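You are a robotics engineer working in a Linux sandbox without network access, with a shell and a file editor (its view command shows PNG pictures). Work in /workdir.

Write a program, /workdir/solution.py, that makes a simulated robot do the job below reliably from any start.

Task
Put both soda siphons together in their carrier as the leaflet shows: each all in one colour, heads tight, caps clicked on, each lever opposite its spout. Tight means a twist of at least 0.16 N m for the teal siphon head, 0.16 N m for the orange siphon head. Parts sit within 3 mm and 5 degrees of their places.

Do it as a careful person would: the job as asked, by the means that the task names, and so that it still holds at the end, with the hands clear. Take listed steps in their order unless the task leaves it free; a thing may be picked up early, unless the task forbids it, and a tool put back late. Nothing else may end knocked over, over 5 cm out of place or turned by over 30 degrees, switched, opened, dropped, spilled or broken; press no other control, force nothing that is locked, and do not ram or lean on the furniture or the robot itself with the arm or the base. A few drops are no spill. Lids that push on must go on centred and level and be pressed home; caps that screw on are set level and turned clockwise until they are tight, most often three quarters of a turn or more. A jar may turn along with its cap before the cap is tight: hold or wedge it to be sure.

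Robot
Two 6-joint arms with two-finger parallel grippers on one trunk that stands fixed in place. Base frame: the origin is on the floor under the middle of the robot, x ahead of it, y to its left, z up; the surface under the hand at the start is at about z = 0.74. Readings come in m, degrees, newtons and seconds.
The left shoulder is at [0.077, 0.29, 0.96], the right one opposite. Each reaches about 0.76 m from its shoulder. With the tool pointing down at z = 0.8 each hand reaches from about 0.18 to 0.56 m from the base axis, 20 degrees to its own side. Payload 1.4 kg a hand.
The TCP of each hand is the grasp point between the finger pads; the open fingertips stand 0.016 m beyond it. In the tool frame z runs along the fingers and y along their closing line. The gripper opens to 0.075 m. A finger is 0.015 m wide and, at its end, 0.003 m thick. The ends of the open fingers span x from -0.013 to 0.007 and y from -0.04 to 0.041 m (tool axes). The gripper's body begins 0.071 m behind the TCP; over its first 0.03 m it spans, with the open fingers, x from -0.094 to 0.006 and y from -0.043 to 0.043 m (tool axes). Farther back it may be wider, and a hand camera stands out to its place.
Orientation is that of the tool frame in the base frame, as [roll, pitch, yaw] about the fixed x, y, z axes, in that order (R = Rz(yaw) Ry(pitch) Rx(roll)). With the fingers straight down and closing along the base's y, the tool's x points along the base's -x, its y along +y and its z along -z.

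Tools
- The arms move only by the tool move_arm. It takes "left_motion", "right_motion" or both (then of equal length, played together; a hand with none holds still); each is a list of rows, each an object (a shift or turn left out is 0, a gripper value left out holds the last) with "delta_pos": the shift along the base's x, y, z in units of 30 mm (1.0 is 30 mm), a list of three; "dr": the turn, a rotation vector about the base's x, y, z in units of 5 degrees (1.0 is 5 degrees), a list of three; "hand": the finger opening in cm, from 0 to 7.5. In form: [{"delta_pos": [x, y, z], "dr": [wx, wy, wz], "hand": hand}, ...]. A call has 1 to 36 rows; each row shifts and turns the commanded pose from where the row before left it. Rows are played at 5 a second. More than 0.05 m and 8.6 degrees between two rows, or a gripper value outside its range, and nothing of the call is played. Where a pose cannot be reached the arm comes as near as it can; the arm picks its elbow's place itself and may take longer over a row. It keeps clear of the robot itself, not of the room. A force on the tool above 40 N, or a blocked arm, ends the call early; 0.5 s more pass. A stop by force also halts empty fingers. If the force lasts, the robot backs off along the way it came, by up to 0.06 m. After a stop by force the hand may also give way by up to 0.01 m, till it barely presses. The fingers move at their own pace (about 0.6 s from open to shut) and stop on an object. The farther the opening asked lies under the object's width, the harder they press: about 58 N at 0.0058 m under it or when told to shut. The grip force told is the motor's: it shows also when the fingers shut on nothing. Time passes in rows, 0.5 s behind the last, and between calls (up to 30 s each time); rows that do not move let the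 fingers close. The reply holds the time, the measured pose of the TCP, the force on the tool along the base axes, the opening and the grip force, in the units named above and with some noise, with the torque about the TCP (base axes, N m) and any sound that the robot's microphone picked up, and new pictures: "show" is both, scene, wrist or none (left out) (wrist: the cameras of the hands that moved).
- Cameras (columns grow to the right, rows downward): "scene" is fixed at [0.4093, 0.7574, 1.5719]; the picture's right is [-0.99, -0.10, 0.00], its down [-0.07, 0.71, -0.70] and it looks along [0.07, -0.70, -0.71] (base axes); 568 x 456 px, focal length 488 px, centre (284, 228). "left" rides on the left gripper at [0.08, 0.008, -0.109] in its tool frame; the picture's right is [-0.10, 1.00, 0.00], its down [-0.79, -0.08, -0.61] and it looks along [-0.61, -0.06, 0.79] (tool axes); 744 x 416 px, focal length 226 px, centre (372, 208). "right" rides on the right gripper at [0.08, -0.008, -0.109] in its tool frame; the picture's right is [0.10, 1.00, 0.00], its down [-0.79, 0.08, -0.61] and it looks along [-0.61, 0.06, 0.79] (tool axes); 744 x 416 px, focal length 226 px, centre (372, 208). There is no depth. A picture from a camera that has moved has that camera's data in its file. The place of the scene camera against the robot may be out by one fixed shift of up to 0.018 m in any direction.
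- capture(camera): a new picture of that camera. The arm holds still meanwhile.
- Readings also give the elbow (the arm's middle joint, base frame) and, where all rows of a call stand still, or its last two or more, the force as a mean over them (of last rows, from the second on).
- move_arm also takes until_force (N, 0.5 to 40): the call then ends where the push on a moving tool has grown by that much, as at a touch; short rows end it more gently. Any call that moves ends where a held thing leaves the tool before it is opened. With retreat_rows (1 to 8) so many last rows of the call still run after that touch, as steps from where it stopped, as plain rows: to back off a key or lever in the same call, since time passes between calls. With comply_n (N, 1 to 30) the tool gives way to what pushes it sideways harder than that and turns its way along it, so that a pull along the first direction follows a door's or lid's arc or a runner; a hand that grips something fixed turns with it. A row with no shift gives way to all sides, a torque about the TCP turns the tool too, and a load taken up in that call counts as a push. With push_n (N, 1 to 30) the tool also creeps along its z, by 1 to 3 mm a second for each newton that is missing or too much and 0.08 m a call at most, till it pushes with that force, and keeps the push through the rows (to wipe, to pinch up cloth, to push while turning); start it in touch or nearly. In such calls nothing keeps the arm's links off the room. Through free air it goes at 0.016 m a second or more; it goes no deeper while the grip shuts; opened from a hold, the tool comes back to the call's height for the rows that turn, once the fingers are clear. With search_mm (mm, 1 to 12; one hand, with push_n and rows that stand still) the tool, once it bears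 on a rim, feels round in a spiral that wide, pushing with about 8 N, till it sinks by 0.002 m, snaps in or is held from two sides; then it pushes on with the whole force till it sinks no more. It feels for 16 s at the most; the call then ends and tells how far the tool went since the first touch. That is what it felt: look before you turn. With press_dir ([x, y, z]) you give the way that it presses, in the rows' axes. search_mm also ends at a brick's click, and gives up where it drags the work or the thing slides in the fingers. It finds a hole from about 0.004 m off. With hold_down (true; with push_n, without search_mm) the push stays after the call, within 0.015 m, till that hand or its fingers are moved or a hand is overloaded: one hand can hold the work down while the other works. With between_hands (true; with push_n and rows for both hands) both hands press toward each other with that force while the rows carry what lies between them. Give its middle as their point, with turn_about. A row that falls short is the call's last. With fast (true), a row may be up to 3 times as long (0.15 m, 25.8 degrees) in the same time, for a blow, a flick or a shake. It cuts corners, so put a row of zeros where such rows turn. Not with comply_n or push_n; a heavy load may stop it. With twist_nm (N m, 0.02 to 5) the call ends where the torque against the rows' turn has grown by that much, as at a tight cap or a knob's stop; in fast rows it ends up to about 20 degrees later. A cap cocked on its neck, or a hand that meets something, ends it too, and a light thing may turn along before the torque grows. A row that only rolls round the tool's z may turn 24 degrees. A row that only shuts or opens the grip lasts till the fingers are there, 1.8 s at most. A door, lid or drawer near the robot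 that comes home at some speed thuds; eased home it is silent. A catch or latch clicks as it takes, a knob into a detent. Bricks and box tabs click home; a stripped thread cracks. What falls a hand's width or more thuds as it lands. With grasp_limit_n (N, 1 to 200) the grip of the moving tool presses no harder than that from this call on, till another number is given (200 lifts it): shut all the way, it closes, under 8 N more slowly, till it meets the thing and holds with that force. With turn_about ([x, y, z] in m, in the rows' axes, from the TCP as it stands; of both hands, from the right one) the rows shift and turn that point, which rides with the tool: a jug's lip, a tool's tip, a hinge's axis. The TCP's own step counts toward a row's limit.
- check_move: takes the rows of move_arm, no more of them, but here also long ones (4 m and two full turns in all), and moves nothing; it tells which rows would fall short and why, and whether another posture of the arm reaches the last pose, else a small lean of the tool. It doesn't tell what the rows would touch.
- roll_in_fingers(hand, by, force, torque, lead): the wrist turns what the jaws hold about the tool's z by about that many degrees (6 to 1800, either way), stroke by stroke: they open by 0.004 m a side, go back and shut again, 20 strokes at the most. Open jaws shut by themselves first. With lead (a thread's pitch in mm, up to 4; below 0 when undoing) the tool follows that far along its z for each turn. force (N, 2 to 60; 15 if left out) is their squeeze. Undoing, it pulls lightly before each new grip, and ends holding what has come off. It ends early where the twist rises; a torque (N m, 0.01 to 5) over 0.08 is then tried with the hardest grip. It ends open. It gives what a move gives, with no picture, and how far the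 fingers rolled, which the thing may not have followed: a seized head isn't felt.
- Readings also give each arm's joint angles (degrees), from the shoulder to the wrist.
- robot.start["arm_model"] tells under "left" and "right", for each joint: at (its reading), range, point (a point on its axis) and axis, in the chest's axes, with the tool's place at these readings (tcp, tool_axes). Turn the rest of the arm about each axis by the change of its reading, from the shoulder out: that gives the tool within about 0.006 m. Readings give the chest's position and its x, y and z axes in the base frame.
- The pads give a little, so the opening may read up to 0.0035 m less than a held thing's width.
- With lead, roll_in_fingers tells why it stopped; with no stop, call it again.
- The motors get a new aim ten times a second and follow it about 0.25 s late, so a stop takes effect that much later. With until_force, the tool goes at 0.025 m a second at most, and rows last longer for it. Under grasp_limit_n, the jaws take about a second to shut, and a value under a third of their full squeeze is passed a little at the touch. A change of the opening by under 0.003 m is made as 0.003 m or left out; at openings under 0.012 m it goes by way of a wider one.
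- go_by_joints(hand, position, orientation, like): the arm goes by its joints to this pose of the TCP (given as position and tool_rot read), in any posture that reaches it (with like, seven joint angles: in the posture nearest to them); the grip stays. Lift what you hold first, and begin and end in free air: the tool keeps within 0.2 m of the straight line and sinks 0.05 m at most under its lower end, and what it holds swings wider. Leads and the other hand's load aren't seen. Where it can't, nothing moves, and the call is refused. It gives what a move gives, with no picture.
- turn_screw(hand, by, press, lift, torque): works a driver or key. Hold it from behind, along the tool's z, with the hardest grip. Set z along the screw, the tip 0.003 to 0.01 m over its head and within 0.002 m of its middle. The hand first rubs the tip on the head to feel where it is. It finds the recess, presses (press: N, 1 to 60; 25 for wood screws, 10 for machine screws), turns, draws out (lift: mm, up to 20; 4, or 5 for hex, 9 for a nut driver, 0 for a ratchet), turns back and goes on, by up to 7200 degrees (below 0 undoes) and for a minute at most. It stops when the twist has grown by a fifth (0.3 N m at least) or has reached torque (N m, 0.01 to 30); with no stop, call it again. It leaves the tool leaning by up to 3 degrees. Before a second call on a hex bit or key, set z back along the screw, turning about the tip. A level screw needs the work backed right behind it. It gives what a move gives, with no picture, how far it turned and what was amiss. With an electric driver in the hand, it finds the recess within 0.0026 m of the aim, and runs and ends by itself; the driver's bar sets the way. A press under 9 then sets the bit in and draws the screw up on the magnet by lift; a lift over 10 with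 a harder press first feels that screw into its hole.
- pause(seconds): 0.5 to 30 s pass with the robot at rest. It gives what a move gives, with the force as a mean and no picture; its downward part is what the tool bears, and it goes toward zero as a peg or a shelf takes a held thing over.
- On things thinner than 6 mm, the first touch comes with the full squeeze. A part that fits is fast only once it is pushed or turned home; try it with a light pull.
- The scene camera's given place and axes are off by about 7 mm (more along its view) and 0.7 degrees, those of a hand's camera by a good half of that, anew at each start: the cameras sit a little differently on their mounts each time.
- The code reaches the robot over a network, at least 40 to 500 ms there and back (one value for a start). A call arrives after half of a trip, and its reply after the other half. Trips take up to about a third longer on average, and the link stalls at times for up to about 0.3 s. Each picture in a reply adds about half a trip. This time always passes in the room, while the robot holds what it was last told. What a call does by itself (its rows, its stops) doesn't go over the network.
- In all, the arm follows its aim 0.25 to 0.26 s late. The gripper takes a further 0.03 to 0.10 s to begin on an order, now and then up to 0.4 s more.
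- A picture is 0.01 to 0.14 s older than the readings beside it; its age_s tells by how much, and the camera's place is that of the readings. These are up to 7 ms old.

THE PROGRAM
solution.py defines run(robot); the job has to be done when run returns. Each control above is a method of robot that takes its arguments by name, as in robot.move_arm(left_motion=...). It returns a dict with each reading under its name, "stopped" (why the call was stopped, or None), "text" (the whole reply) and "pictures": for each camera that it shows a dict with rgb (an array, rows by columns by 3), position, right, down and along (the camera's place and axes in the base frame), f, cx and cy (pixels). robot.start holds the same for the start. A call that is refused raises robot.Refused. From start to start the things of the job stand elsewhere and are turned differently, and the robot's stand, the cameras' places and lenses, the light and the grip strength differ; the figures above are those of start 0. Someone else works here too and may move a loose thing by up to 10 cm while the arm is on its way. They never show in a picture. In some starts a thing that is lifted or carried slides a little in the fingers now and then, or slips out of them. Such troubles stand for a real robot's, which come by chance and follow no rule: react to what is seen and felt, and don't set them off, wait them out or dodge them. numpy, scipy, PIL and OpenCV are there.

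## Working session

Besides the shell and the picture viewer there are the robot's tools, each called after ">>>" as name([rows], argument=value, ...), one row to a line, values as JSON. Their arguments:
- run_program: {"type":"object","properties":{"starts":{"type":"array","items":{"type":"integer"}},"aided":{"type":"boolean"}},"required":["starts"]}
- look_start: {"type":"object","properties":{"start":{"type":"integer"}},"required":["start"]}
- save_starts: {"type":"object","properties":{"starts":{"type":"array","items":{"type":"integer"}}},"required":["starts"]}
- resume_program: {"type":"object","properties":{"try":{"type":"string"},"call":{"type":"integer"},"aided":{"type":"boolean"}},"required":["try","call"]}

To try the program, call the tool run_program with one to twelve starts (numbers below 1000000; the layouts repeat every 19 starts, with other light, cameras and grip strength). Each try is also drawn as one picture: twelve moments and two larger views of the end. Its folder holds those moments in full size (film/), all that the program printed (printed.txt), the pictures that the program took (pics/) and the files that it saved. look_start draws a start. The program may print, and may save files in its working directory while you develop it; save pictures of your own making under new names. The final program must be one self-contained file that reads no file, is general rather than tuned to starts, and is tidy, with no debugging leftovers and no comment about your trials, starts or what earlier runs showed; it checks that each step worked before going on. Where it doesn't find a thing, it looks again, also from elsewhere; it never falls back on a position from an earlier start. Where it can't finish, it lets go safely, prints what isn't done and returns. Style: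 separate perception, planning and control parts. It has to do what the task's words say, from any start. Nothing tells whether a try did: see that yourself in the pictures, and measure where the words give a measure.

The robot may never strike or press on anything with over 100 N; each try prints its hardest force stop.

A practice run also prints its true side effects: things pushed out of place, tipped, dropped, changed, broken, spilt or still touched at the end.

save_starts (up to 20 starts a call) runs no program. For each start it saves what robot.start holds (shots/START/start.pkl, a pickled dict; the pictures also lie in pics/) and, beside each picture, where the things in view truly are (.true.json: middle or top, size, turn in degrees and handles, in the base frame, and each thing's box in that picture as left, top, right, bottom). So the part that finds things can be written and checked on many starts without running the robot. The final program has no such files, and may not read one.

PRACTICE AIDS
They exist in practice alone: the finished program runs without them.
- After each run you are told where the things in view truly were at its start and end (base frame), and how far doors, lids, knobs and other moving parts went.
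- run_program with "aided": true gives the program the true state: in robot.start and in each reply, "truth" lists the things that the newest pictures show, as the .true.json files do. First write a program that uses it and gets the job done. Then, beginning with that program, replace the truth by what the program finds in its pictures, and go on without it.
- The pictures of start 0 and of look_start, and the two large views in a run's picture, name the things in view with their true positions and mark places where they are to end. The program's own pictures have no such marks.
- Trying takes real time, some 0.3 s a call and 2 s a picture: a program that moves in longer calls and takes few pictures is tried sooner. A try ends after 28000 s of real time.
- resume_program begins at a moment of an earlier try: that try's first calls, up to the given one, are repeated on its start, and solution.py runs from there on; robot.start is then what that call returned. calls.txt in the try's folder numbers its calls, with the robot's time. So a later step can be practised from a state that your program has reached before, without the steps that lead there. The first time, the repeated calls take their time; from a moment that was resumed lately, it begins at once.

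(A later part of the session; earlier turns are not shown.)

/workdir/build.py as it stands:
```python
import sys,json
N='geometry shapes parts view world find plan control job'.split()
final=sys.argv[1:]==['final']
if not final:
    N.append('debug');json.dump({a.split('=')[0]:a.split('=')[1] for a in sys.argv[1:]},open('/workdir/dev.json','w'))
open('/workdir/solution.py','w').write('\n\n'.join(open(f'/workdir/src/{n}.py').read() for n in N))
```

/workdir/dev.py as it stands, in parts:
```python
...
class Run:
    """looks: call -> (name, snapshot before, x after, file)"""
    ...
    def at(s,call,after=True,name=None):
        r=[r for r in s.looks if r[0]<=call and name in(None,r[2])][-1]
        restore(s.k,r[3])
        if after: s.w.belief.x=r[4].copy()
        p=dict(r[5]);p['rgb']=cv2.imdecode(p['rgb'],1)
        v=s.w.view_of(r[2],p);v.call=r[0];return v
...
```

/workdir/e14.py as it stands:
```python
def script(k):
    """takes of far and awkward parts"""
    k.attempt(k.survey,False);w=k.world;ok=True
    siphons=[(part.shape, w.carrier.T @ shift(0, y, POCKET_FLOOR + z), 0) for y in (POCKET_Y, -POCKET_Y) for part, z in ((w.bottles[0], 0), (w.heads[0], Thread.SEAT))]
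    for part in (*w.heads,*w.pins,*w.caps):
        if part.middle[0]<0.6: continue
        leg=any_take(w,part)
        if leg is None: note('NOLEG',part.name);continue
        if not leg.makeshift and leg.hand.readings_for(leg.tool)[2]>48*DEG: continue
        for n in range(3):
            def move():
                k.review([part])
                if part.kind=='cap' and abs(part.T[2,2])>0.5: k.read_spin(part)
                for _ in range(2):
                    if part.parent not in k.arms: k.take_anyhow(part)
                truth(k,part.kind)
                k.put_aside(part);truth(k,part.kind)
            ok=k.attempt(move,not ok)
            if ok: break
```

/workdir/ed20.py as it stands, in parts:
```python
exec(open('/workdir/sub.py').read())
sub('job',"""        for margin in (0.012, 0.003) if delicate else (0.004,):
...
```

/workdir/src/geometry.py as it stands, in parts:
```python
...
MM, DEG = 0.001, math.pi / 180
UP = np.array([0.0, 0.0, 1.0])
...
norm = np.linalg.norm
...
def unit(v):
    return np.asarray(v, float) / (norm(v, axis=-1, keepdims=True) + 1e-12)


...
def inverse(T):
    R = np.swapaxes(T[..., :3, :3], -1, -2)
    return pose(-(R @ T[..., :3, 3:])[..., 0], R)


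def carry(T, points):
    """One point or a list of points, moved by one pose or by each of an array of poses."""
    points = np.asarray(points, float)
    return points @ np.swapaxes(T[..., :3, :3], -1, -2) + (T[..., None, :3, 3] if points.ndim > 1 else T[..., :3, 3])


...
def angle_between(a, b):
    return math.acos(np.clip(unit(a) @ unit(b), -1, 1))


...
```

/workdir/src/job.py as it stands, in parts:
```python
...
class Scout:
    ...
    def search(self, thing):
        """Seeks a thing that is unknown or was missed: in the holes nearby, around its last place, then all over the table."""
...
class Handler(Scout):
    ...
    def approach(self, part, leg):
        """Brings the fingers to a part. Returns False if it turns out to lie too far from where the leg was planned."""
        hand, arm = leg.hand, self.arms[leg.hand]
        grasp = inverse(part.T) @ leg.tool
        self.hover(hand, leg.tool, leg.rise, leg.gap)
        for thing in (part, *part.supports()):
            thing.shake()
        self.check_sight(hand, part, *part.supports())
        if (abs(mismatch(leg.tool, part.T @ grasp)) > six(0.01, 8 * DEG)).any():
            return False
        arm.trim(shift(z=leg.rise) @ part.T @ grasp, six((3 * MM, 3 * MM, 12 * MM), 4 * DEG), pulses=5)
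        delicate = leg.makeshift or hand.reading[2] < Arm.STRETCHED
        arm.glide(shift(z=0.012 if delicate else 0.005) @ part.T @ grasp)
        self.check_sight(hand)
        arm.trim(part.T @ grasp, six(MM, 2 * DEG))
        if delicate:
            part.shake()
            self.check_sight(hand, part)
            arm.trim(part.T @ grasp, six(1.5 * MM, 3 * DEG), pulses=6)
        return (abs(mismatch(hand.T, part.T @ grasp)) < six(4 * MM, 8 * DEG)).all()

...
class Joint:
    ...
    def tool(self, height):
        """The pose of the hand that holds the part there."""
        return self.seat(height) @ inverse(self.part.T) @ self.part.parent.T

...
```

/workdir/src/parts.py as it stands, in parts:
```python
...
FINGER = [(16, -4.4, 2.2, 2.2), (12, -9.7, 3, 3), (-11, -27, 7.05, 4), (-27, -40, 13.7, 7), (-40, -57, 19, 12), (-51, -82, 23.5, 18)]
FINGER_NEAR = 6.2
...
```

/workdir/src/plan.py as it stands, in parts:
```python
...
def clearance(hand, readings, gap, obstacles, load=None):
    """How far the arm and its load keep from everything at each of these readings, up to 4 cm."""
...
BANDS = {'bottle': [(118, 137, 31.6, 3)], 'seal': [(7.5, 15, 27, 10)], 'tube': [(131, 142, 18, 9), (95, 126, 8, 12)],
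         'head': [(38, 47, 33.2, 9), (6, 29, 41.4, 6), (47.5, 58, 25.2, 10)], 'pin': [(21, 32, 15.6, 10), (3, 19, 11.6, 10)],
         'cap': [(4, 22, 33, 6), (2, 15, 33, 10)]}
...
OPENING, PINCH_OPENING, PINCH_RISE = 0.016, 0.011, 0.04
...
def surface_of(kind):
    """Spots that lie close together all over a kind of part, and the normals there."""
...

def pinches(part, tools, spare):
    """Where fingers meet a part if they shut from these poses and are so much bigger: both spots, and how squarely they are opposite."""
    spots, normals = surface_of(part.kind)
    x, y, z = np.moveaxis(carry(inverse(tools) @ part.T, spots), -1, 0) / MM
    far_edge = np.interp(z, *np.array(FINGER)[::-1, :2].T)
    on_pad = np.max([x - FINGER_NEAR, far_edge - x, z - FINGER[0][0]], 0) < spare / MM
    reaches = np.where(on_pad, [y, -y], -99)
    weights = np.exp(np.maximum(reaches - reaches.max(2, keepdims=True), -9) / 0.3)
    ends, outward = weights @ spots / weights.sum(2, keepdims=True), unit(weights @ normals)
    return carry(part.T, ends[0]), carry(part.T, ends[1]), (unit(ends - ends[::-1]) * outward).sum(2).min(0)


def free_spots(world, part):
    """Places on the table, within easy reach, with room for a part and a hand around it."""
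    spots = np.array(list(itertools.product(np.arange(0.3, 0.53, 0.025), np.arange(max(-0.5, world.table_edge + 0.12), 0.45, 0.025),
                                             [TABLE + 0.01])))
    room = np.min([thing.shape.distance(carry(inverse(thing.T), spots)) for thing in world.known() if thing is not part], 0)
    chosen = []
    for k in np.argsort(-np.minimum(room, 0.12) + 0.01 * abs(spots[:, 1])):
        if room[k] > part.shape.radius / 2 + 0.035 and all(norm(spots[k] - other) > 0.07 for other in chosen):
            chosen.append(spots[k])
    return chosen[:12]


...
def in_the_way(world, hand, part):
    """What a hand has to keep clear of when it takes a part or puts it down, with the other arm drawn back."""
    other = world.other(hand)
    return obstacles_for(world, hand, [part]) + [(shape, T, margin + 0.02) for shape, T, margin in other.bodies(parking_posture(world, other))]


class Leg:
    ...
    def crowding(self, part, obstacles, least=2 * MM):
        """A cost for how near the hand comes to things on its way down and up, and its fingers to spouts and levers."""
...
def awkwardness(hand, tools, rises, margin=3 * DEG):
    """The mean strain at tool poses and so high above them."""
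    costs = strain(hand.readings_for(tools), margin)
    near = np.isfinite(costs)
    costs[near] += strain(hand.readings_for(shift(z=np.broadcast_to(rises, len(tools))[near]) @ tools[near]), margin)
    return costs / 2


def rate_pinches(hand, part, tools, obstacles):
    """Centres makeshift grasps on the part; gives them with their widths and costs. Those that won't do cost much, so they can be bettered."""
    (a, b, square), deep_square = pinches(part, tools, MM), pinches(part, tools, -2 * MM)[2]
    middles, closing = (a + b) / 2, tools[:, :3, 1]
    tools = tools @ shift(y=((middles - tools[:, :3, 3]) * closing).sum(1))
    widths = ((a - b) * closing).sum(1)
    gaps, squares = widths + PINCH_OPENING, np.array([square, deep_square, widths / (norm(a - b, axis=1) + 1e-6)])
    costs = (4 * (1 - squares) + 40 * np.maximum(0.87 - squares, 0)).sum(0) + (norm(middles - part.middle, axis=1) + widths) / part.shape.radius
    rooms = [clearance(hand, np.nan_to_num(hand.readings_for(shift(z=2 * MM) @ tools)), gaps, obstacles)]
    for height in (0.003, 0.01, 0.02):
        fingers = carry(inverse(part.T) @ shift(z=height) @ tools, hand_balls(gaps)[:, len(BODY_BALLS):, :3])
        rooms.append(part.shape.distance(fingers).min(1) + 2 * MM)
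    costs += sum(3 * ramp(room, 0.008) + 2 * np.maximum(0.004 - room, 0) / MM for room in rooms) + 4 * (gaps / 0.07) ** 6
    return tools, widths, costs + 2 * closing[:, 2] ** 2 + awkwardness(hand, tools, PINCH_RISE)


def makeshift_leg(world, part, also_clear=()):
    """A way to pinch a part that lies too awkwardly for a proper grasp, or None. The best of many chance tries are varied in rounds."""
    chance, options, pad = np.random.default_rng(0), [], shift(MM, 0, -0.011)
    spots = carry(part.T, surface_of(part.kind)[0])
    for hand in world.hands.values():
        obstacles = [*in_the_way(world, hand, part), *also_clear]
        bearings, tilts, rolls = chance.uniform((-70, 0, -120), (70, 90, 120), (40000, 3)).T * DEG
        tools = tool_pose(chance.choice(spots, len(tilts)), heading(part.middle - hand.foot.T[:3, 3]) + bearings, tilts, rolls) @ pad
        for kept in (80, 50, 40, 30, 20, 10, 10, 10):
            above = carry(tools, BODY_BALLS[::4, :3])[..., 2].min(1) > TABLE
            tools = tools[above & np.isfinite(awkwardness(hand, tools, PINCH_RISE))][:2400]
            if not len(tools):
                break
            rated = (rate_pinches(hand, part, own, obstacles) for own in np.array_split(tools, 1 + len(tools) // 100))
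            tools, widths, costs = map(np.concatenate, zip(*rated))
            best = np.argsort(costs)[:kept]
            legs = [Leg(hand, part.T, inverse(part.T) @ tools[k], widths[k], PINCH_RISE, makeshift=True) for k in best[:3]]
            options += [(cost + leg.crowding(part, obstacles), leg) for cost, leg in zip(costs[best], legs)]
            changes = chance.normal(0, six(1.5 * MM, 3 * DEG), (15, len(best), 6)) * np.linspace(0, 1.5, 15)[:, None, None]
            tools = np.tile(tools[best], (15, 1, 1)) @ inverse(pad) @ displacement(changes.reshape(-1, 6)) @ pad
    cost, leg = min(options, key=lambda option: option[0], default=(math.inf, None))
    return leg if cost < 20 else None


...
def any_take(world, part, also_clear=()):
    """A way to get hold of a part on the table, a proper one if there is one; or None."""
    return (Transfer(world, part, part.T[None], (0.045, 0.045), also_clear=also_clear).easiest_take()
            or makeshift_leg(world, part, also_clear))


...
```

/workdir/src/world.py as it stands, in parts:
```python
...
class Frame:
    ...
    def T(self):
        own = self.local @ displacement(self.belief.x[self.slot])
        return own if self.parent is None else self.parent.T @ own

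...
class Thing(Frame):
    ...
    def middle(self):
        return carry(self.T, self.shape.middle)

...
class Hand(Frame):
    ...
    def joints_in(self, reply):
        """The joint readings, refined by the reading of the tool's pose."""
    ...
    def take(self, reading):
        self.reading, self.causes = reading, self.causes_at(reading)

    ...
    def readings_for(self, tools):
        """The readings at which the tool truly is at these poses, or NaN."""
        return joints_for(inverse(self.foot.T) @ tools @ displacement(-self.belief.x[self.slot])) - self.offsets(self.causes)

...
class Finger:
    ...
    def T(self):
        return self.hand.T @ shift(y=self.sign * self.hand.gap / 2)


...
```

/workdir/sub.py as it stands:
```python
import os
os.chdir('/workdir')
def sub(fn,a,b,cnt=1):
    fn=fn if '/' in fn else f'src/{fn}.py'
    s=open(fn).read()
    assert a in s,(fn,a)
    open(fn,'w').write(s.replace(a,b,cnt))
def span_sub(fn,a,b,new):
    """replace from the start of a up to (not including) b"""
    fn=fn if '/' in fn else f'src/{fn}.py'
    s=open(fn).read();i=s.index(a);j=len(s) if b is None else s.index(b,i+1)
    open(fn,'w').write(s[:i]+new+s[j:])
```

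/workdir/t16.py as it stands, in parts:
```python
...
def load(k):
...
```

```bash
cd /workdir && for s in 46 51; do echo == $s; grep -v 'pulse \|^  *[0-9]\+ *[0-9.]* *run ' runs/031_start$s/log.txt | awk '$1>=26' | cut -c1-230; done
```

```text
== 46
  28   91.7       look left cam 2.7mm 0.15deg wcarrier:432/99^2.6 bstand:450/98^2.2 wtube:139/99^2.2 wtube:197/99^2.3 thead:136/98^2.0 ohead:270/98^2.6 ocap:64/99^2.1
  29   93.8       trim 1 calls [ 0.2 -3.6 12.2 -0.3 -1.3 -0.7] -> [ 0.1 -1.7  8.1 -0.1 -0.9 -0.1] True
  31   95.8       look left cam 0.8mm 0.06deg wcarrier:509/99 bstand:326/99 wtube:82/99 wtube:118/99 thead:57/97 ohead:171/98 ocap:59/99
  33   98.9       trim 2 calls [ -0.4  -2.6 -10.2  -0.2  -0.6  -0.3] -> [ 0.4 -0.2 -0.9 -0.1 -0.4  0.4] True
  34   98.9       look left cam 0.6mm 0.11deg wcarrier:547/99 bstand:111/97 wtube:51/99 wtube:67/99 thead:35/96 ohead:117/99 ocap:56/99
  34   98.9       trim 0 calls [ 1.0 -0.3 -1.0 -0.1 -0.5  0.2] -> [ 1.0 -0.3 -1.0 -0.1 -0.5  0.2] True
  35  103.6       fingers (0, 7) 0.0
  36  104.7       fingers (0, 20) 0.0
  36  104.7       SETBACK the fingers missed the orange head
  36  104.7 STEP move
  36  104.7   recover 
  38  108.2     fingers (np.float64(0.05064913584413419),) 50.9
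  39  110.5   take_anyhow orange head
  39  110.5     take orange head left lean 51 at [ 0.65 -0.04  0.76] q [-27.  70.  50.  14. -23. -64.]
  43  129.2       look left cam 3.3mm 0.14deg wcarrier:466/99^5.0 bstand:422/95^3.5 wtube:218/99^3.9 thead:37/97^3.7 ocap:76/99^5.7 bpin:184/98^4.7 MISSED:orange head
  43  129.2       SETBACK the orange head isn't where it was
  43  129.2 STEP move
  43  129.2   recover 
  45  134.8   search orange head
  46  134.8     look scene cam 1.2mm 0.02deg wcarrier:312/99^1.1 tbottle:205/99 obottle:157/99 bstand:124/99 wtube:64/99^1.2 ohead:54/96^27.9 rseal:62/99 rseal:52/99 bpin:40/98
  47  134.8     look left cam 2.8mm 0.35deg wcarrier:418/99^2.7 bstand:511/95^2.8 wtube:51/99^2.8 wtube:232/99^2.6 thead:42/97^3.2 ocap:93/99^4.0 bpin:210/97^2.8 MISSED:orange head
  48  134.8     look right cam 5.1mm 0.43deg wcarrier:281/98^2.0 bstand:228/99^1.7 wtube:156/98^2.0 wtube:172/99^2.1 thead:173/98^1.7 tcap:70/99^2.4 ocap:56/99^1.5 MISSED:orange head
  48  134.8     find orange head ['0.54/90', '0.51/90', '0.50/90', '0.48/90', '0.47/90', '0.46/90', '0.43/90'] [ 0.63 -0.01  0.76]
  48  134.8     trial 0.46 [0.71 0.71 0.  ]
  48  134.8     trial 0.25 [-0.5  -0.87  0.  ]
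  48  134.8     trial 0.20 [-0.26 -0.97  0.  ]
  48  134.8     trial 0.67 [0.87 0.5  0.  ]
  48  134.8     trial 0.42 [0.5  0.87 0.  ]
  48  134.8     trial 0.25 [-0.71 -0.71  0.  ]
  48  134.8     trial 0.40 [0.97 0.26 0.  ]
  48  134.8   take_anyhow orange head
  48  134.8     take orange head right lean 143 at [ 0.63 -0.01  0.76] q [23. 69. 59.  5. 21. 16.]
  50  155.8       park left
  54  172.5       look right cam 3.0mm 0.20deg wcarrier:341/97^10.1 tbottle:198/98^2.8 obottle:274/98^2.8 bstand:298/99^1.2 ohead:306/94^5.0 ocap:86/99^2.3 bpin:240/98^2.8
  55  174.9       trim 1 calls [ 0.4  4.6 11.3 -1.2 -1.6 -0.8] -> [ 0.5  2.9  9.8 -1.2 -1.4 -1.0] True
  57  177.0       look right cam 1.7mm 0.16deg wcarrier:350/97^1.9 tbottle:191/99^1.3 obottle:259/97^1.1 bstand:397/99^1.1 ohead:296/94^1.4 ocap:108/66^1.4 bpin:218/99^1.1
  59  180.7       trim 2 calls [-0.3  1.6 -9.4 -0.2 -0.8  0.1] -> [ 0.2 -1.0 -0.5  0.6 -0.5 -0.3] True
  60  180.7       look right cam 1.6mm 0.16deg wcarrier:335/98^4.7 tbottle:194/97^2.1 obottle:231/98^1.8 bstand:405/98^1.5 ohead:273/94^2.0 bpin:164/98^1.6 MISSED:orange cap
  62  184.3       trim 2 calls [ 0.1  0.1 -2.0  0.5 -0.3 -2.5] -> [-0.3  0.1  0.7 -0.1 -1.0 -1.1] True
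  63  185.8       fingers (0, 7) 44.8
  64  186.8       fingers (0, 20) 42.6
  66  189.2       look right cam 0.8mm 0.18deg wcarrier:491/98^4.0 tbottle:197/98 obottle:295/98 bstand:285/99 ohead:243/96^2.7 bpin:256/99^1.4 MISSED:orange cap
  66  189.2   TRUTH teal siphon head [0.485, -0.205, 0.756] yaw 117.0 tilt 90 [0.727, 0.786] {}
  66  189.2   TRUTH orange siphon head [0.645, 0.025, 0.792] yaw 92.0 tilt 107 [0.753, 0.831] {}
  66  189.2   put_aside 
  66  189.2     set_down orange head right lean 147 at [0.29 0.18 0.77] q [64. 45. 99. -7.  5. 11.]
  70  202.4       look right cam 2.0mm 0.28deg wcarrier:530/98^3.8 tbottle:41/99^1.9 obottle:343/97^1.6 ohead:219/96 bpin:212/98^1.5 MISSED:orange cap
  72  205.8       look right cam 0.9mm 0.09deg wcarrier:136/98 tbottle:30/99 obottle:271/99 ohead:257/96 bpin:321/98 MISSED:orange cap
  75  210.3       trim 3 calls [ 0.3  1.4 -3.7  1.5 -1.0 -0.2] -> [ 0.1  0.1 -0.4  1.5 -0.5 -0.4] True
  76  211.5       fingers (0.057300000000000004,) 57.3
  78  213.8       look right cam 0.9mm 0.21deg wcarrier:536/98 tbottle:33/99 obottle:276/98 bpin:206/99 MISSED:orange head MISSED:orange cap
  78  213.8       SETBACK the orange head isn't where it was
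  78  213.8 END 04:58:38
== 51
  26   58.0     look scene cam 0.3mm 0.02deg wcarrier:393/98 tbottle:202/99 obottle:192/99 bstand:52/99 wtube:76/99 wtube:58/99
  26   58.0     look scene cam 1.0mm 0.08deg wcarrier:392/98 tbottle:200/99 obottle:186/99 bstand:153/99 wtube:90/99 wtube:76/99
  26   58.0     look left cam 0.6mm 0.24deg wcarrier:202/95^1.9 tbottle:262/99^1.2 bstand:145/99^1.4 wtube:134/98^1.0
  26   58.0     look right cam 0.4mm 0.18deg wcarrier:207/96^1.9 tbottle:210/98^1.8 bstand:198/99^1.2 wtube:104/98^1.1 wtube:106/99^1.2
  26   58.0     look left cam 2.5mm 0.69deg wcarrier:147/96^2.9 tbottle:246/99^2.1 obottle:237/98^2.8 bstand:32/99^4.7
  26   58.0     look left cam 0.8mm 0.18deg wcarrier:237/96 tbottle:316/99 obottle:46/99 bstand:201/99 wtube:126/98 wtube:126/97
  26   58.0     look left cam 0.6mm 0.24deg wcarrier:552/97 obottle:156/98 bstand:286/99^1.7 wtube:171/98^1.6 wtube:168/98^1.9
  26   58.0     look left cam 1.4mm 0.49deg wcarrier:464/99^3.0 obottle:204/99^2.6
  26   58.0     look left cam 1.3mm 0.23deg tbottle:306/99 obottle:234/97
  26   58.0     look right cam 0.6mm 0.37deg wcarrier:253/98^2.8 tbottle:29/99^3.6 bstand:259/99^1.8 wtube:99/98^1.6 wtube:129/99^1.4
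  26   58.0     look right cam 0.7mm 0.36deg wcarrier:287/97^2.6 tbottle:221/99^2.3 bstand:225/99^2.3 wtube:130/99^2.0 wtube:154/99^2.0
  26   58.0     look right cam 0.9mm 0.15deg wcarrier:525/99 tbottle:293/99^1.0 obottle:116/99 bstand:28/99 wtube:142/99
  26   58.0     look right cam 2.4mm 0.18deg wcarrier:535/99^2.0 obottle:165/99^2.1 wtube:54/99^2.2 wtube:110/99^2.2
  26   58.0     look right cam 1.6mm 0.19deg wcarrier:112/96^1.0 bstand:212/99 wtube:165/99
  26   58.0     look scene cam 0.2mm 0.01deg wcarrier:394/98 tbottle:202/99 obottle:189/99 bstand:58/99 wtube:76/99 wtube:54/99
  26   58.0     find teal head ['0.76/90', '0.71/90', '0.68/90', '0.65/90', '0.62/90', '0.62/90', '0.62/90', '0.60/90', '0.56/90', '0.49/90', '0.48/90', '0.47/90'] [ 0.48 -0.36  0.76]
  26   58.0     trial 0.74 [-0.5  -0.87  0.  ]
  26   58.0     trial 0.51 [-0.71 -0.71  0.  ]
  26   58.0     trial 0.73 [-0.26 -0.97  0.  ]
  26   58.0     trial 0.17 [0.26 0.97 0.  ]
  26   58.0     trial 0.27 [0.5  0.87 0.  ]
  26   58.0     trial 0.26 [0.71 0.71 0.  ]
  26   58.0     trial 0.29 [-0.87 -0.5   0.  ]
  26   58.0     trial 0.22 [0.87 0.5  0.  ]
  26   58.0     trial 0.12 [0. 1. 0.]
  26   58.0     trial 0.24 [0.26 0.97 0.  ]
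  26   58.0     trial 0.16 [ 0.97 -0.26  0.  ]
  26   58.0     trial 0.17 [ 0.87 -0.5   0.  ]
  26   58.0     find orange head ['0.69/90', '0.67/90', '0.64/90', '0.63/90', '0.59/90', '0.59/90', '0.55/90'] [ 0.76 -0.19  0.76]
  26   58.0     trial 0.68 [-0.97  0.26  0.  ]
  26   58.0     trial 0.68 [-1.  0.  0.]
  26   58.0     trial 0.37 [ 0.97 -0.26  0.  ]
  26   58.0     trial 0.35 [1. 0. 0.]
  26   58.0     trial 0.70 [-0.87  0.5   0.  ]
  26   58.0     trial 0.35 [ 0.87 -0.5   0.  ]
  26   58.0     trial 0.40 [-0.97 -0.26  0.  ]
  26   58.0     find teal cap ['0.72/0'] [ 0.64 -0.31  0.74]
  26   58.0     find orange cap ['0.59/0'] [ 0.64 -0.39  0.74]
  26   58.0     find red seal ['0.74/0', '0.73/0'] [ 0.54 -0.2   0.74]
  26   58.0     trial 0.88 [0. 0. 1.]
  26   58.0     trial 0.88 [0. 0. 1.]
  26   58.0     find red seal ['0.73/0'] [0.53 0.37 0.74]
  26   58.0     find brass pin ['0.36/0', '0.36/0'] [ 0.33 -0.24  0.74]
  26   58.0     trial 0.64 [0. 0. 1.]
  26   58.0     trial 0.53 [0. 0. 1.]
  26   58.0     find brass pin ['0.36/0'] [ 0.39 -0.24  0.74]
  26   58.0   FOUND edge -0.678 vs -0.670 pleaflet[0.895 0.075] wcarrier[ 0.598 -0.03 ] tbottle[0.422 0.272] obottle[0.725 0.2  ] bstand[ 0.463 -0.222] wtube[ 0.463 -0.189] wtube[ 0.462 -0.254] thead[ 0.473 -0.386] ohead[ 0.733 -0
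  26   58.0 STEP move
  26   58.0   take_anyhow orange head
  26   58.0     take orange head right lean 52 at [ 0.76 -0.19  0.76] q [  5.  77.  43.  16.  14. -35.]
  30   86.8       look right cam 1.2mm 0.07deg wcarrier:384/99 ohead:255/98^1.3 tcap:180/99
  31   88.9       trim 1 calls [ 2.3  4.2 12.1  0.3 -1.2  0.9] -> [-0.5  1.8  4.7  0.2 -0.4  0.6] True
  33   91.1       look right cam 1.7mm 0.13deg wcarrier:647/99^1.9 ohead:297/98^1.9 tcap:185/99^1.8
  35   94.4       trim 2 calls [ 2.3  0.1 -4.6 -0.0 -1.1  0.5] -> [ 0.1  0.2 -0.5  0.2  0.0  0.7] True
  36   94.4       look right cam 0.8mm 0.14deg wcarrier:556/98^1.1 ohead:321/99^1.6 tcap:184/99
  36   94.4       trim 0 calls [-1.2  1.1 -0.1  0.2  0.0  0.5] -> [-1.2  1.1 -0.1  0.2  0.0  0.5] True
  37   97.2       fingers (0, 40) 0.0
  37   97.2       SETBACK the fingers missed the orange head
  37   97.2 STEP move
  37   97.2   recover 
  39  100.9     fingers (np.float64(0.0412),) 41.0
  40  103.5   take_anyhow orange head
  40  103.5     take orange head right lean 52 at [ 0.76 -0.19  0.76] q [  5.  76.  44.  16.  14. -35.]
  44  108.1       look right cam 0.4mm 0.06deg wcarrier:343/99 tcap:126/99 MISSED:orange head
  44  108.1       SETBACK the orange head isn't where it was
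  44  108.1 STEP move
  44  108.1   recover 
  45  111.5   search orange head
  46  111.5     look scene cam 0.0mm 0.04deg wcarrier:394/98 tbottle:202/99 obottle:189/99 bstand:60/99 wtube:80/99 wtube:57/99 ohead:80/99^6.3 tcap:32/99 rseal:50/99 rseal:72/99
  47  111.5     look left cam 1.2mm 0.12deg wcarrier:136/96^1.1 tbottle:183/99 obottle:213/99^1.2 rseal:78/99
  48  111.5     look right cam 0.2mm 0.04deg wcarrier:343/99 ohead:209/98 tcap:126/99
  48  111.5   take_anyhow orange head
  48  111.5     take orange head right lean 67 at [ 0.76 -0.21  0.76] q [  7.  74.  53.   5.   4. -71.]
  52  121.2       look right cam 1.2mm 0.15deg wcarrier:406/99^1.4 ohead:236/99 tcap:244/99 ocap:119/99
  52  121.2       trim 0 calls [ 0.2  1.0  6.9  0.0 -0.6  0.4] -> [ 0.2  1.0  6.9  0.0 -0.6  0.4] True
  54  124.2       look right cam 1.3mm 0.07deg wcarrier:432/99^1.4 ohead:200/99^1.7 tcap:180/99^1.3
  66  141.3       trim 12 calls [  1.0   0.1 -11.9  -0.0  -0.4   0.3] -> [-2.5 -0.5 -3.1  2.2 -0.9  0.4] False
  67  141.3       look right cam 0.2mm 0.06deg wcarrier:574/99 ohead:232/99 tcap:160/99
  73  149.9       trim 6 calls [-2.7 -0.6 -3.1  2.2 -0.8 -0.2] -> [-1.4 -0.0 -2.2  2.0 -2.8  0.0] False
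  74  152.2       fingers (0, 40) 23.6
  76  154.7       look right cam 0.9mm 0.07deg wcarrier:388/99 ohead:105/99 tcap:236/99 ocap:151/99
  76  154.7   TRUTH teal siphon head [0.478, -0.386, 0.756] yaw -28.0 tilt 90 [0.727, 0.786] {}
  76  154.7   TRUTH orange siphon head [0.734, -0.201, 0.796] yaw -142.0 tilt 89 [0.766, 0.827] {}
  76  154.7   put_aside 
  76  154.7     set_down orange head right lean 69 at [ 0.47 -0.06  0.76] q [ 29.  35. 133. -34.   3. -70.]
  80  167.4       look right cam 3.7mm 0.39deg wcarrier:341/99^4.9 obottle:208/99^6.0 bstand:306/99^3.8 thead:142/99^3.4 ohead:110/99 bpin:215/99^3.8
  82  170.8       look right cam 1.3mm 0.09deg wcarrier:353/99^1.5 obottle:191/99^1.8 bstand:158/99^1.3 ohead:110/99 bpin:87/99^1.2
  83  172.8       trim 1 calls [ 2.2  0.3 -2.7  0.1 -0.4  0.2] -> [ 3.2  1.6  0.5  0.6 -0.6  0.0] True
  84  174.0       fingers (0.039400000000000004,) 39.3
  86  176.5       look right cam 1.8mm 0.13deg wcarrier:459/99^1.5 obottle:199/99^2.0 bstand:258/99^1.2 thead:154/99^1.2 ohead:217/99^2.5 bpin:210/99^1.1
  86  176.5   TRUTH teal siphon head [0.478, -0.386, 0.756] yaw -28.0 tilt 90 [0.727, 0.786] {}
  86  176.5   TRUTH orange siphon head [0.443, -0.067, 0.756] yaw -121.0 tilt 90 [0.727, 0.786] {}
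  86  176.5 END 04:57:34
```

```bash
cd /workdir && cat v.py; sed -n 40,100p dev.py; python3 v.py 031_start51 1.6 1 36 44 && cp v/a.png v/b.png; python3 v.py 031_start46 1.6 1 34 43
```

```text
"""v.py run scale cols call[b] ...   whole pictures;  v.py run z:thing[:i]:radius_mm[:dz] cols call..  zoom"""
exec(open('/workdir/dev.py').read())
r=Run(sys.argv[1]);ims=[]
for c in sys.argv[4:]:
    v=r.at(int(c.rstrip('bn')),'b' not in c);m='n' not in c
    if sys.argv[2][0]=='z':
        _,name,i,rad,dz,size=(sys.argv[2].split(':')+['0','400'][len(sys.argv[2].split(':'))-4:])
        t=r.thing(name.replace('_',' '),int(i));ims.append(zoom(r.w,v,carry(t.T,t.shape.middle*[0,0,1]+[0,0,float(dz)*MM]),float(rad)*MM,int(size),f'{v.call} {v.name}',m))
    else: ims.append(show(r.w,v,float(sys.argv[2]),None,f'{v.call} {v.name}',m))
grid(ims,int(sys.argv[3]))
        else: T=pose([c[0],c[1],t['foot_top_z'][0]])@turn('z',yaw)
        out.append((kind,col,T))
    return out
def seed(w,tr,sig=1.0):
    for kind,col,T in truth_poses(tr):
        t=next(t for t in w.things if t.kind==kind and not t.found and col in(None,t.colour))
        if kind=='carrier': w.table_edge=T[1,3]-0.64
        t.reset(T,Thing.SLIDES*sig*(6 if kind in('head','cap') else 1),Thing.SLIDES)
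def show(w,v,sc=1,crop=None,label=None,marks=True):
    v.T=v.camera.T
    return draw(v,[(t.shape,t.T) for t in w.known()] if marks else [],sc,crop,v.name!='scene',[(s,T) for s,T,m in w.robot_bodies(v)],label)
def zoom(w,v,X,r,size=400,label=None,marks=True):
    v.T=v.camera.T;c,k=around(v,X,r);c=[int(x) for x in c];c[2]=c[0]+int(2*k);c[3]=c[1]+int(2*k)
    return show(w,v,size/int(2*k),c,label,marks)
class Stub:
    Refused=ValueError
    def __init__(s,start): s.start=start
class Run:
    """looks: call -> (name, snapshot before, x after, file)"""
    def __init__(s,run):
        run=sorted(glob.glob(f'/workdir/runs/{run}*'))[0].split('/')[-1]
        s.name=run;s.R=list(records(run));s.k=Assembler(Stub(s.R[0][2]));s.w=s.k.world
        s.looks=[r for r in s.R if r[1]=='look']
        s.calls={r[0]:r for r in s.R if r[1]=='call'}
    def at(s,call,after=True,name=None):
        r=[r for r in s.looks if r[0]<=call and name in(None,r[2])][-1]
        restore(s.k,r[3])
        if after: s.w.belief.x=r[4].copy()
        p=dict(r[5]);p['rgb']=cv2.imdecode(p['rgb'],1)
        v=s.w.view_of(r[2],p);v.call=r[0];return v
    def thing(s,name,i=0): return [t for t in s.w.things if name in t.name][i]
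```

View /workdir/v/b.png

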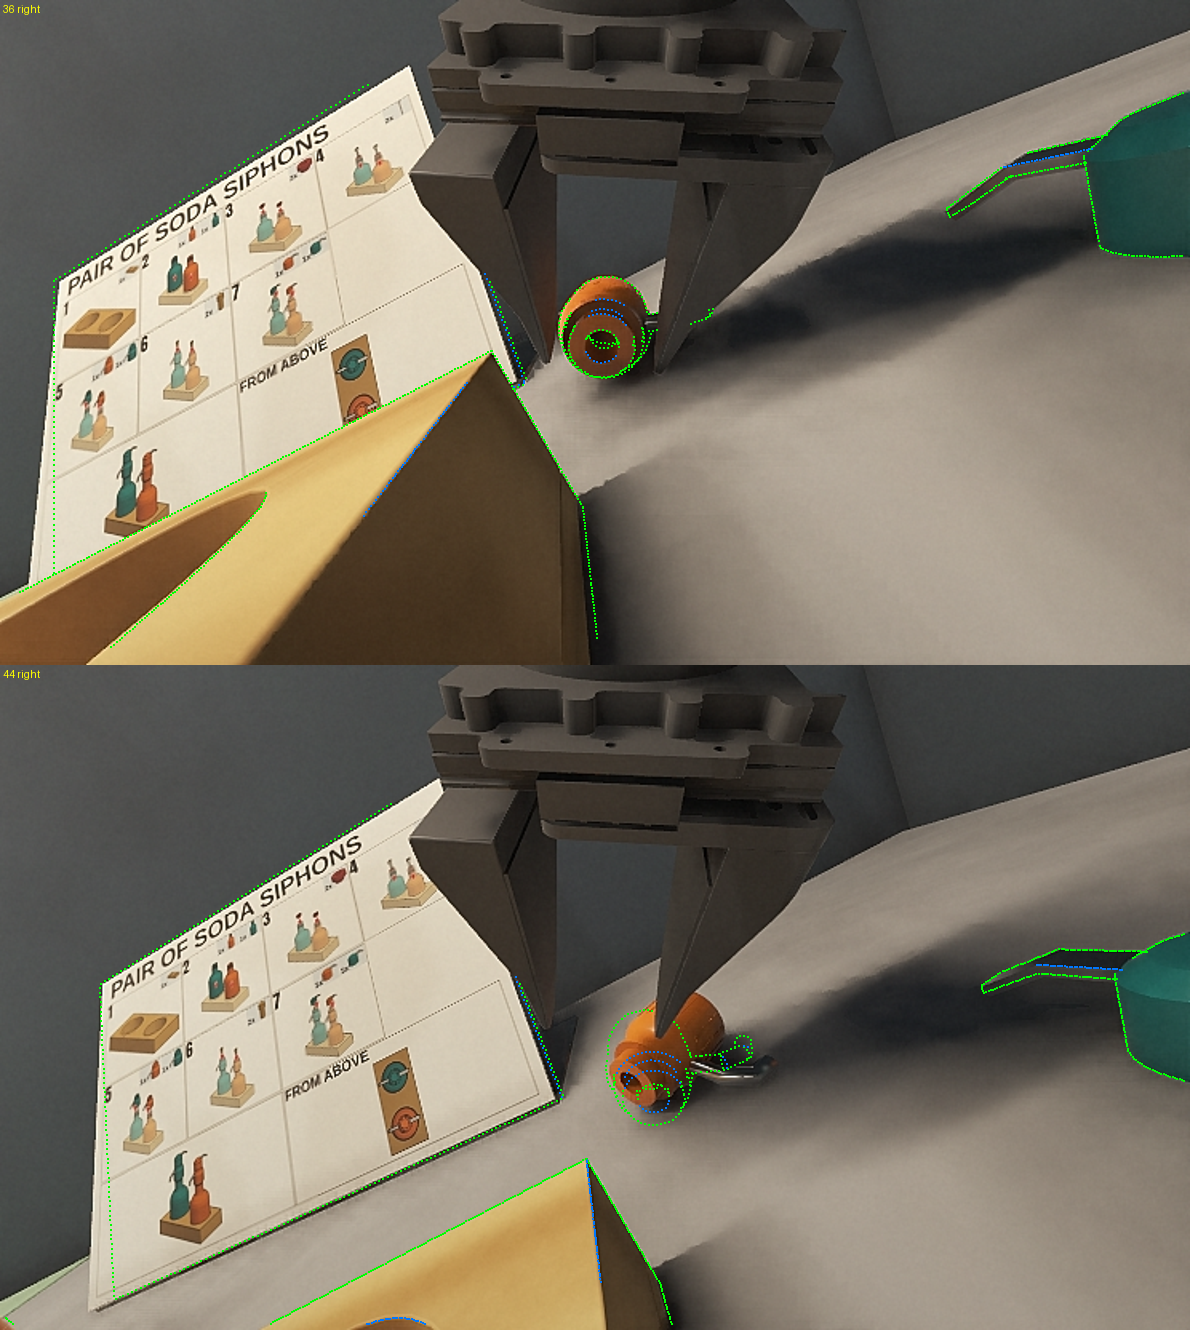

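View /workdir/v/a.png

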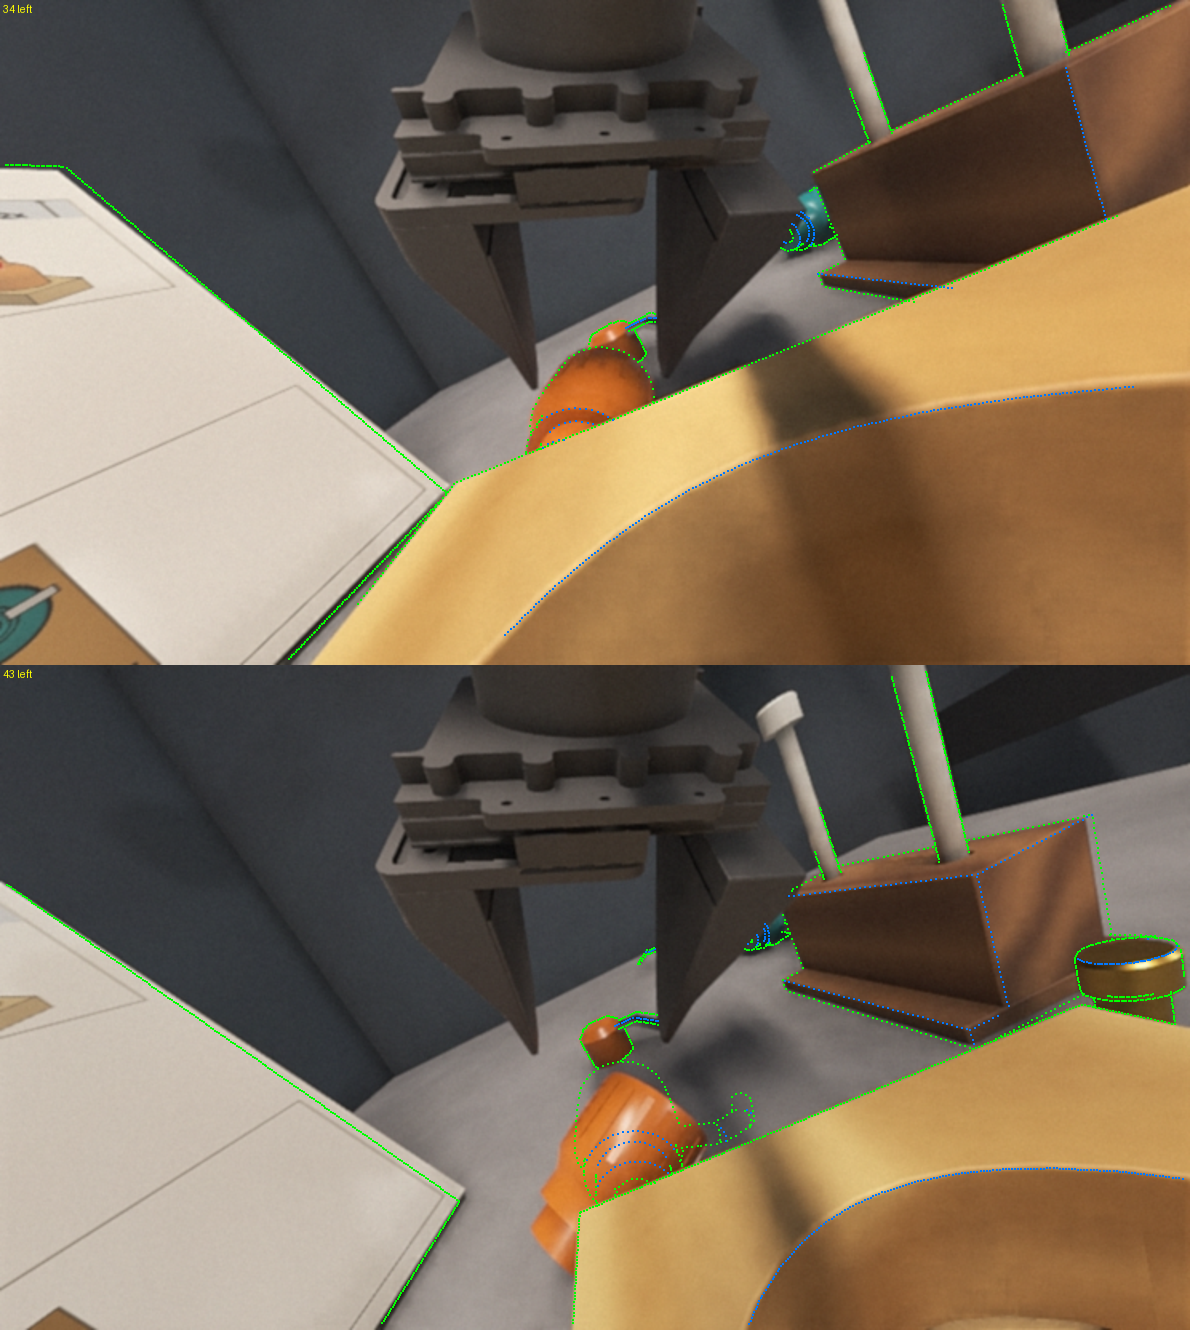

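```bash
cd /workdir && cat > t80.py <<'EOF'
exec(open('/workdir/dev.py').read())
import re
for d in sorted(glob.glob('runs/031_start*'))+sorted(glob.glob('runs/029_start*')) if len(sys.argv)<2 else ['runs/'+a for a in sys.argv[1:]]:
    L=open(d+'/log.txt').read().split('\n');r=None;part=None
    for i,l in enumerate(L):
        m=re.search(r' take (\w+ \w+) (left|right) lean (\d+) at \[(.*?)\] q \[(.*?)\]',l)
        if m: part=m;continue
        m=re.search(r'^ *(\d+) .*fingers \(0, ([\d.]+)\) ([\d.]+)',l)
        if m and part:
            q=np.array(part[5].split(),float);lean=int(part[3])
            if '031' in d or (lean*2+1)//15*7.5-lean>0.6 or abs((lean+3.75)%7.5-3.75)>0.6:
                r=r or Run(d[5:]);c=int(m[1]);r.at(c);h=r.w.hands[part[2]];h.take(h.joints_in(r.calls[c-1][4]))
                p=min((t for t in r.w.things if t.name==part[1]),key=lambda t:norm(t.T[:3,3]-h.T[:3,3]))
                out=''
                for sp in (1,0,-2,-4):
                    a,b,sq=pinches(p,h.T[None],sp*MM);out+=f' {sp}:{math.degrees(math.acos(min(sq[0],1))):.0f}/{norm(a-b)/MM:.0f}'
                a,b,sq=pinches(p,h.T[None],0)
                print(d[5:],c,part[1],part[2],'lean',lean,'gap',m[3],'then',re.findall(r'fingers \(0, 20\) ([\d.]+)',L[i+1]),out,'ends',carry(inverse(p.T),a[0])/MM,carry(inverse(p.T),b[0])/MM,'slant %.2f'%h.T[2,1])
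            part=None
EOF
python3 t80.py
```

```text
031_start41 46 orange head right lean 145 gap 40.2 then ['39.8']  1:26/39 0:26/39 -2:31/37 -4:43/33 ends [20.65  1.93  5.04] [-16.98  11.58   3.58] slant -0.50Traceback (most recent call last):
  File "/workdir/t80.py", line 12, in <module>
    r=r or Run(d[5:]);c=int(m[1]);r.at(c);h=r.w.hands[part[2]];h.take(h.joints_in(r.calls[c-1][4]))
                                                                      ~~~~~~~~~~~^^^^^^^^^^^^^^^^^
  File "/workdir/src/world.py", line 162, in joints_in
    q = (np.delete(reply[f'{self.side}_joint angles'], 2) - (0, 0, 0, 0, 90, 0)) * self.JOINT_SIGNS[self.side] * DEG
                   ~~~~~^^^^^^^^^^^^^^^^^^^^^^^^^^^^^
KeyError: 'left_joint angles'
```

```bash
cd /workdir && sed -i 's/h.take(h.joints_in(r.calls\[c-1\]\[4\]))/h.take(h.joints_in(r.calls[max(k for k in r.calls if k<c and r.calls[k][2]!="capture")][4]))/' t80.py && python3 t80.py
```

```text
031_start41 46 orange head right lean 145 gap 40.2 then ['39.8']  1:26/39 0:26/39 -2:31/37 -4:43/33 ends [20.65  1.93  5.04] [-16.98  11.58   3.58] slant -0.50
031_start46 35 orange head left lean 53 gap 0.0 then ['0.0']  1:71/39 0:56/37 -2:39/35 -4:62/32 ends [-16.95  11.61   7.29] [19.37  6.89  0.03] slant 0.40
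031_start46 63 orange head right lean 143 gap 44.8 then ['42.6']  1:20/43 0:20/43 -2:17/43 -4:47/43 ends [20.08  4.25  0.32] [-20.27  -3.07  14.75] slant -0.05
031_start51 37 orange head right lean 52 gap 0.0 then []  1:69/33 0:49/30 -2:14/25 -4:18/25 ends [-14.21   8.54  46.33] [15.78  3.9  46.51] slant 0.50
031_start51 74 orange head right lean 67 gap 23.6 then []  1:75/30 0:87/27 -2:18/25 -4:34/25 ends [-8.56 12.57 47.7 ] [11.6  -4.92 53.16] slant 0.67
031_start52 57 orange cap right lean 59 gap 34.0 then ['33.5']  1:27/34 0:25/33 -2:26/31 -4:64/24 ends [-10.01 -13.35  12.01] [10.17  8.65 25.75] slant -0.42
031_start54 39 orange cap right lean 37 gap 33.5 then ['33.2']  1:12/34 0:10/33 -2:12/33 -4:19/33 ends [-10.52  12.77  21.18] [ 11.71 -11.85  16.71] slant 0.08
031_start56 37 teal head right lean 38 gap 24.8 then []  1:13/25 0:12/25 -2:16/25 -4:27/25 ends [-12.53  -0.02  53.21] [12.59 -0.28 52.67] slant 0.26
031_start56 77 brass pin right lean 46 gap 16.8 then ['16.3']  1:29/17 0:24/16 -2:72/13 -4:70/5 ends [ 1.3   7.26 31.81] [-3.12 -7.18 25.26] slant 0.40
029_start41 460 orange head right lean 141 gap 0.0 then []  1:22/40 0:21/39 -2:33/37 -4:51/35 ends [20.12  4.61  4.92] [-18.71   8.85   0.28] slant -0.32
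029_start41 475 orange head right lean 100 gap 0.0 then []  1:33/46 0:30/46 -2:47/42 -4:63/37 ends [ 0.75 19.36 32.65] [19.1  -7.77  0.01] slant 0.59
029_start46 429 orange head right lean 141 gap 38.1 then []  1:24/40 0:31/39 -2:30/37 -4:43/32 ends [19.2   7.38  9.89] [-18.74   8.81   1.08] slant -0.28
029_start51 458 orange head right lean 36 gap 0.0 then []  1:26/38 0:23/37 -2:31/35 -4:54/32 ends [-16.59   2.68  39.45] [18.23  9.7  29.78] slant 0.02
029_start51 476 orange head right lean 43 gap 23.0 then []  1:28/33 0:25/31 -2:27/31 -4:40/30 ends [-11.95  -3.56  55.35] [15.23  6.47 43.02] slant -0.05
029_start56 38 brass pin right lean 47 gap 16.8 then []  1:9/18 0:18/18 -2:48/16 -4:64/9 ends [ 0.91  7.32 31.74] [-3.24 -7.13 21.81] slant 0.47
```

```bash
cd /workdir && cat > ed21.py <<'EOF'
exec(open('/workdir/sub.py').read())
sub('plan',"(47.5, 58, 25.2, 10)","(49, 55.5, 25.2, 10)")
span_sub('plan','def pinches(','def free_spots','''def pinches(part, tools):
    """Where fingers meet a part if they shut from these poses: both spots, and how far from square the forces are there.

    Each is given for fingers that are a little bigger and smaller than they are believed to be, first for those as they are.
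    """
    spots, normals = surface_of(part.kind)
    x, y, z = np.moveaxis(carry(inverse(tools) @ part.T, spots), -1, 0) / MM
    off_pad = np.max([x - FINGER_NEAR, np.interp(z, *np.array(FINGER)[::-1, :2].T) - x, z - FINGER[0][0]], 0)
    reaches = np.where(off_pad < np.reshape([0, 2, 1, -1.5, -3], (-1, 1, 1, 1)), [y, -y], -99).astype(np.float32)
    weights = np.exp(np.maximum(reaches - reaches.max(3, keepdims=True), -9) / 0.3)
    ends, outward = weights @ spots / weights.sum(3, keepdims=True), unit(weights @ normals)
    lines, closing = unit(ends - ends[:, ::-1]), tools[:, :3, 1] @ part.T[:3, :3]
    squares = np.minimum((lines * outward).sum(3).min(1), (lines[:, 0] * closing).sum(2))
    return carry(part.T, ends[0, 0]), carry(part.T, ends[0, 1]), np.arccos(squares.clip(-1, 1))


''')
sub('plan',"    (a, b, square), deep_square = pinches(part, tools, MM), pinches(part, tools, -2 * MM)[2]\n","    a, b, skews = pinches(part, tools)\n")
span_sub('plan',"    gaps, squares = widths","    rooms = [clearance","""    gaps = widths + PINCH_OPENING
    costs = ((skews / (20 * DEG)) ** 3).mean(0) * 2 + (norm(middles - part.middle, axis=1) + widths) / part.shape.radius
""")
sub('plan',"cost < 20 else","cost < 40 else")
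EOF
python3 ed21.py && cat > t81.py <<'EOF'
exec(open('/workdir/t16.py').read().split('if __na'+'me__')[0])
for k,kind,i in ((3,'head',1),(8,'head',1),(13,'head',1),(14,'cap',1),(16,'cap',1),(18,'pin',0)):
    if sys.argv[1:] and str(k) not in sys.argv[1:]: continue
    w=load(k);part=getattr(w,kind+'s')[i];t0=time.time()
    leg=any_take(w,part)
    if leg:
        a,b,sk=pinches(part,leg.tool[None]);q=leg.hand.readings_for(leg.tool)
        ob=in_the_way(w,leg.hand,part)
        print(k,part.name,f'{time.time()-t0:.0f}s',leg.makeshift,leg.hand.side,f'w {leg.width/MM:.1f} tilt {angle_between(leg.tool[:3,2],-UP)/DEG:.0f} slant {leg.tool[2,1]:.2f}',np.round(q/DEG),'skews',np.round(sk[:,0]/DEG),'ends',np.round(carry(inverse(part.T),a[0])/MM),np.round(carry(inverse(part.T),b[0])/MM),
          f'awk {awkwardness(leg.hand,leg.tool[None],PINCH_RISE)[0]:.1f} room {clearance(leg.hand,q[None],leg.gap,ob)[0]/MM:.1f} crowd {leg.crowding(part,ob):.1f} cost {rate_pinches(leg.hand,part,leg.tool[None],ob)[2][0]:.1f}',flush=True)
    else: print(k,'NONE')
EOF
python3 t81.py
```

```text
3 orange head 12s True right w 40.2 tilt 59 slant -0.48 [ 5. 80. 39.  4. 22. 48.] skews [20. 12. 13. 19. 23.] ends [21.  2.  2.] [-19.   7.   2.] awk 0.7 room 10.3 crowd 0.6 cost 5.5
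8 orange head 21s True right w 40.4 tilt 40 slant -0.46 [23. 68. 51. 24. 18. 70.] skews [16. 11. 12. 18. 19.] ends [21.  1.  3.] [-19.   7.   5.] awk 0.1 room 9.8 crowd 0.6 cost 4.3
13 orange head 0s False right w 25.2 tilt 42 slant 0.34 [  8.  76.  39.  23.   3. -27.] skews [15. 12. 12. 18. 23.] ends [-12.  -0.  54.] [13.  0. 54.] awk 0.8 room 4.9 crowd 0.0 cost 4.9
14 orange cap 5s True right w 35.4 tilt 59 slant -0.41 [-18.  84.  33.   4.  11.  36.] skews [28. 24. 25. 24. 26.] ends [-10. -14.  10.] [12. 11. 23.] awk 2.4 room 2.4 crowd 0.4 cost 9.8
16 orange cap 10s True right w 33.4 tilt 35 slant 0.06 [ 15.  67.  51.  32. -21. -40.] skews [ 9. 10. 10.  9. 13.] ends [-11.  12.  21.] [ 12. -12.  17.] awk 0.1 room 11.1 crowd 0.3 cost 2.1
18 brass pin 6s True right w 17.7 tilt 45 slant 0.41 [ 14.  76.  39.  20.  -8. -44.] skews [12. 10. 10. 15. 25.] ends [ 1.  7. 31.] [ 0. -8. 22.] awk 0.9 room 3.9 crowd 0.5 cost 4.4
```

```bash
cd /workdir && sed -i 's/arm.trim(part.T @ grasp, six(1.5 \* MM, 3 \* DEG), pulses=6)/arm.trim(part.T @ grasp, six(MM, 2.5 * DEG), pulses=6)/' src/job.py && python3 - <<'EOF'
s=open('/workdir/e14.py').read()
s=s.replace("if part.middle[0]<0.6: continue","if part.middle[0]<0.63: continue")
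open('/workdir/e14.py','w').write(s)
s=open('/workdir/t80.py').read()
a=s.index("                out=''");b=s.index("                print(d[5:]")
s=s[:a]+"                a,b,sk=pinches(p,h.T[None]);out=np.round(sk[:,0]/DEG)\n"+s[b:]
s=s.replace("'031' in d","'029' not in d")
open('/workdir/t80.py','w').write(s)
EOF
python3 build.py script=e14.py pulses=1 cap=1500
```

```text
(no output)
```

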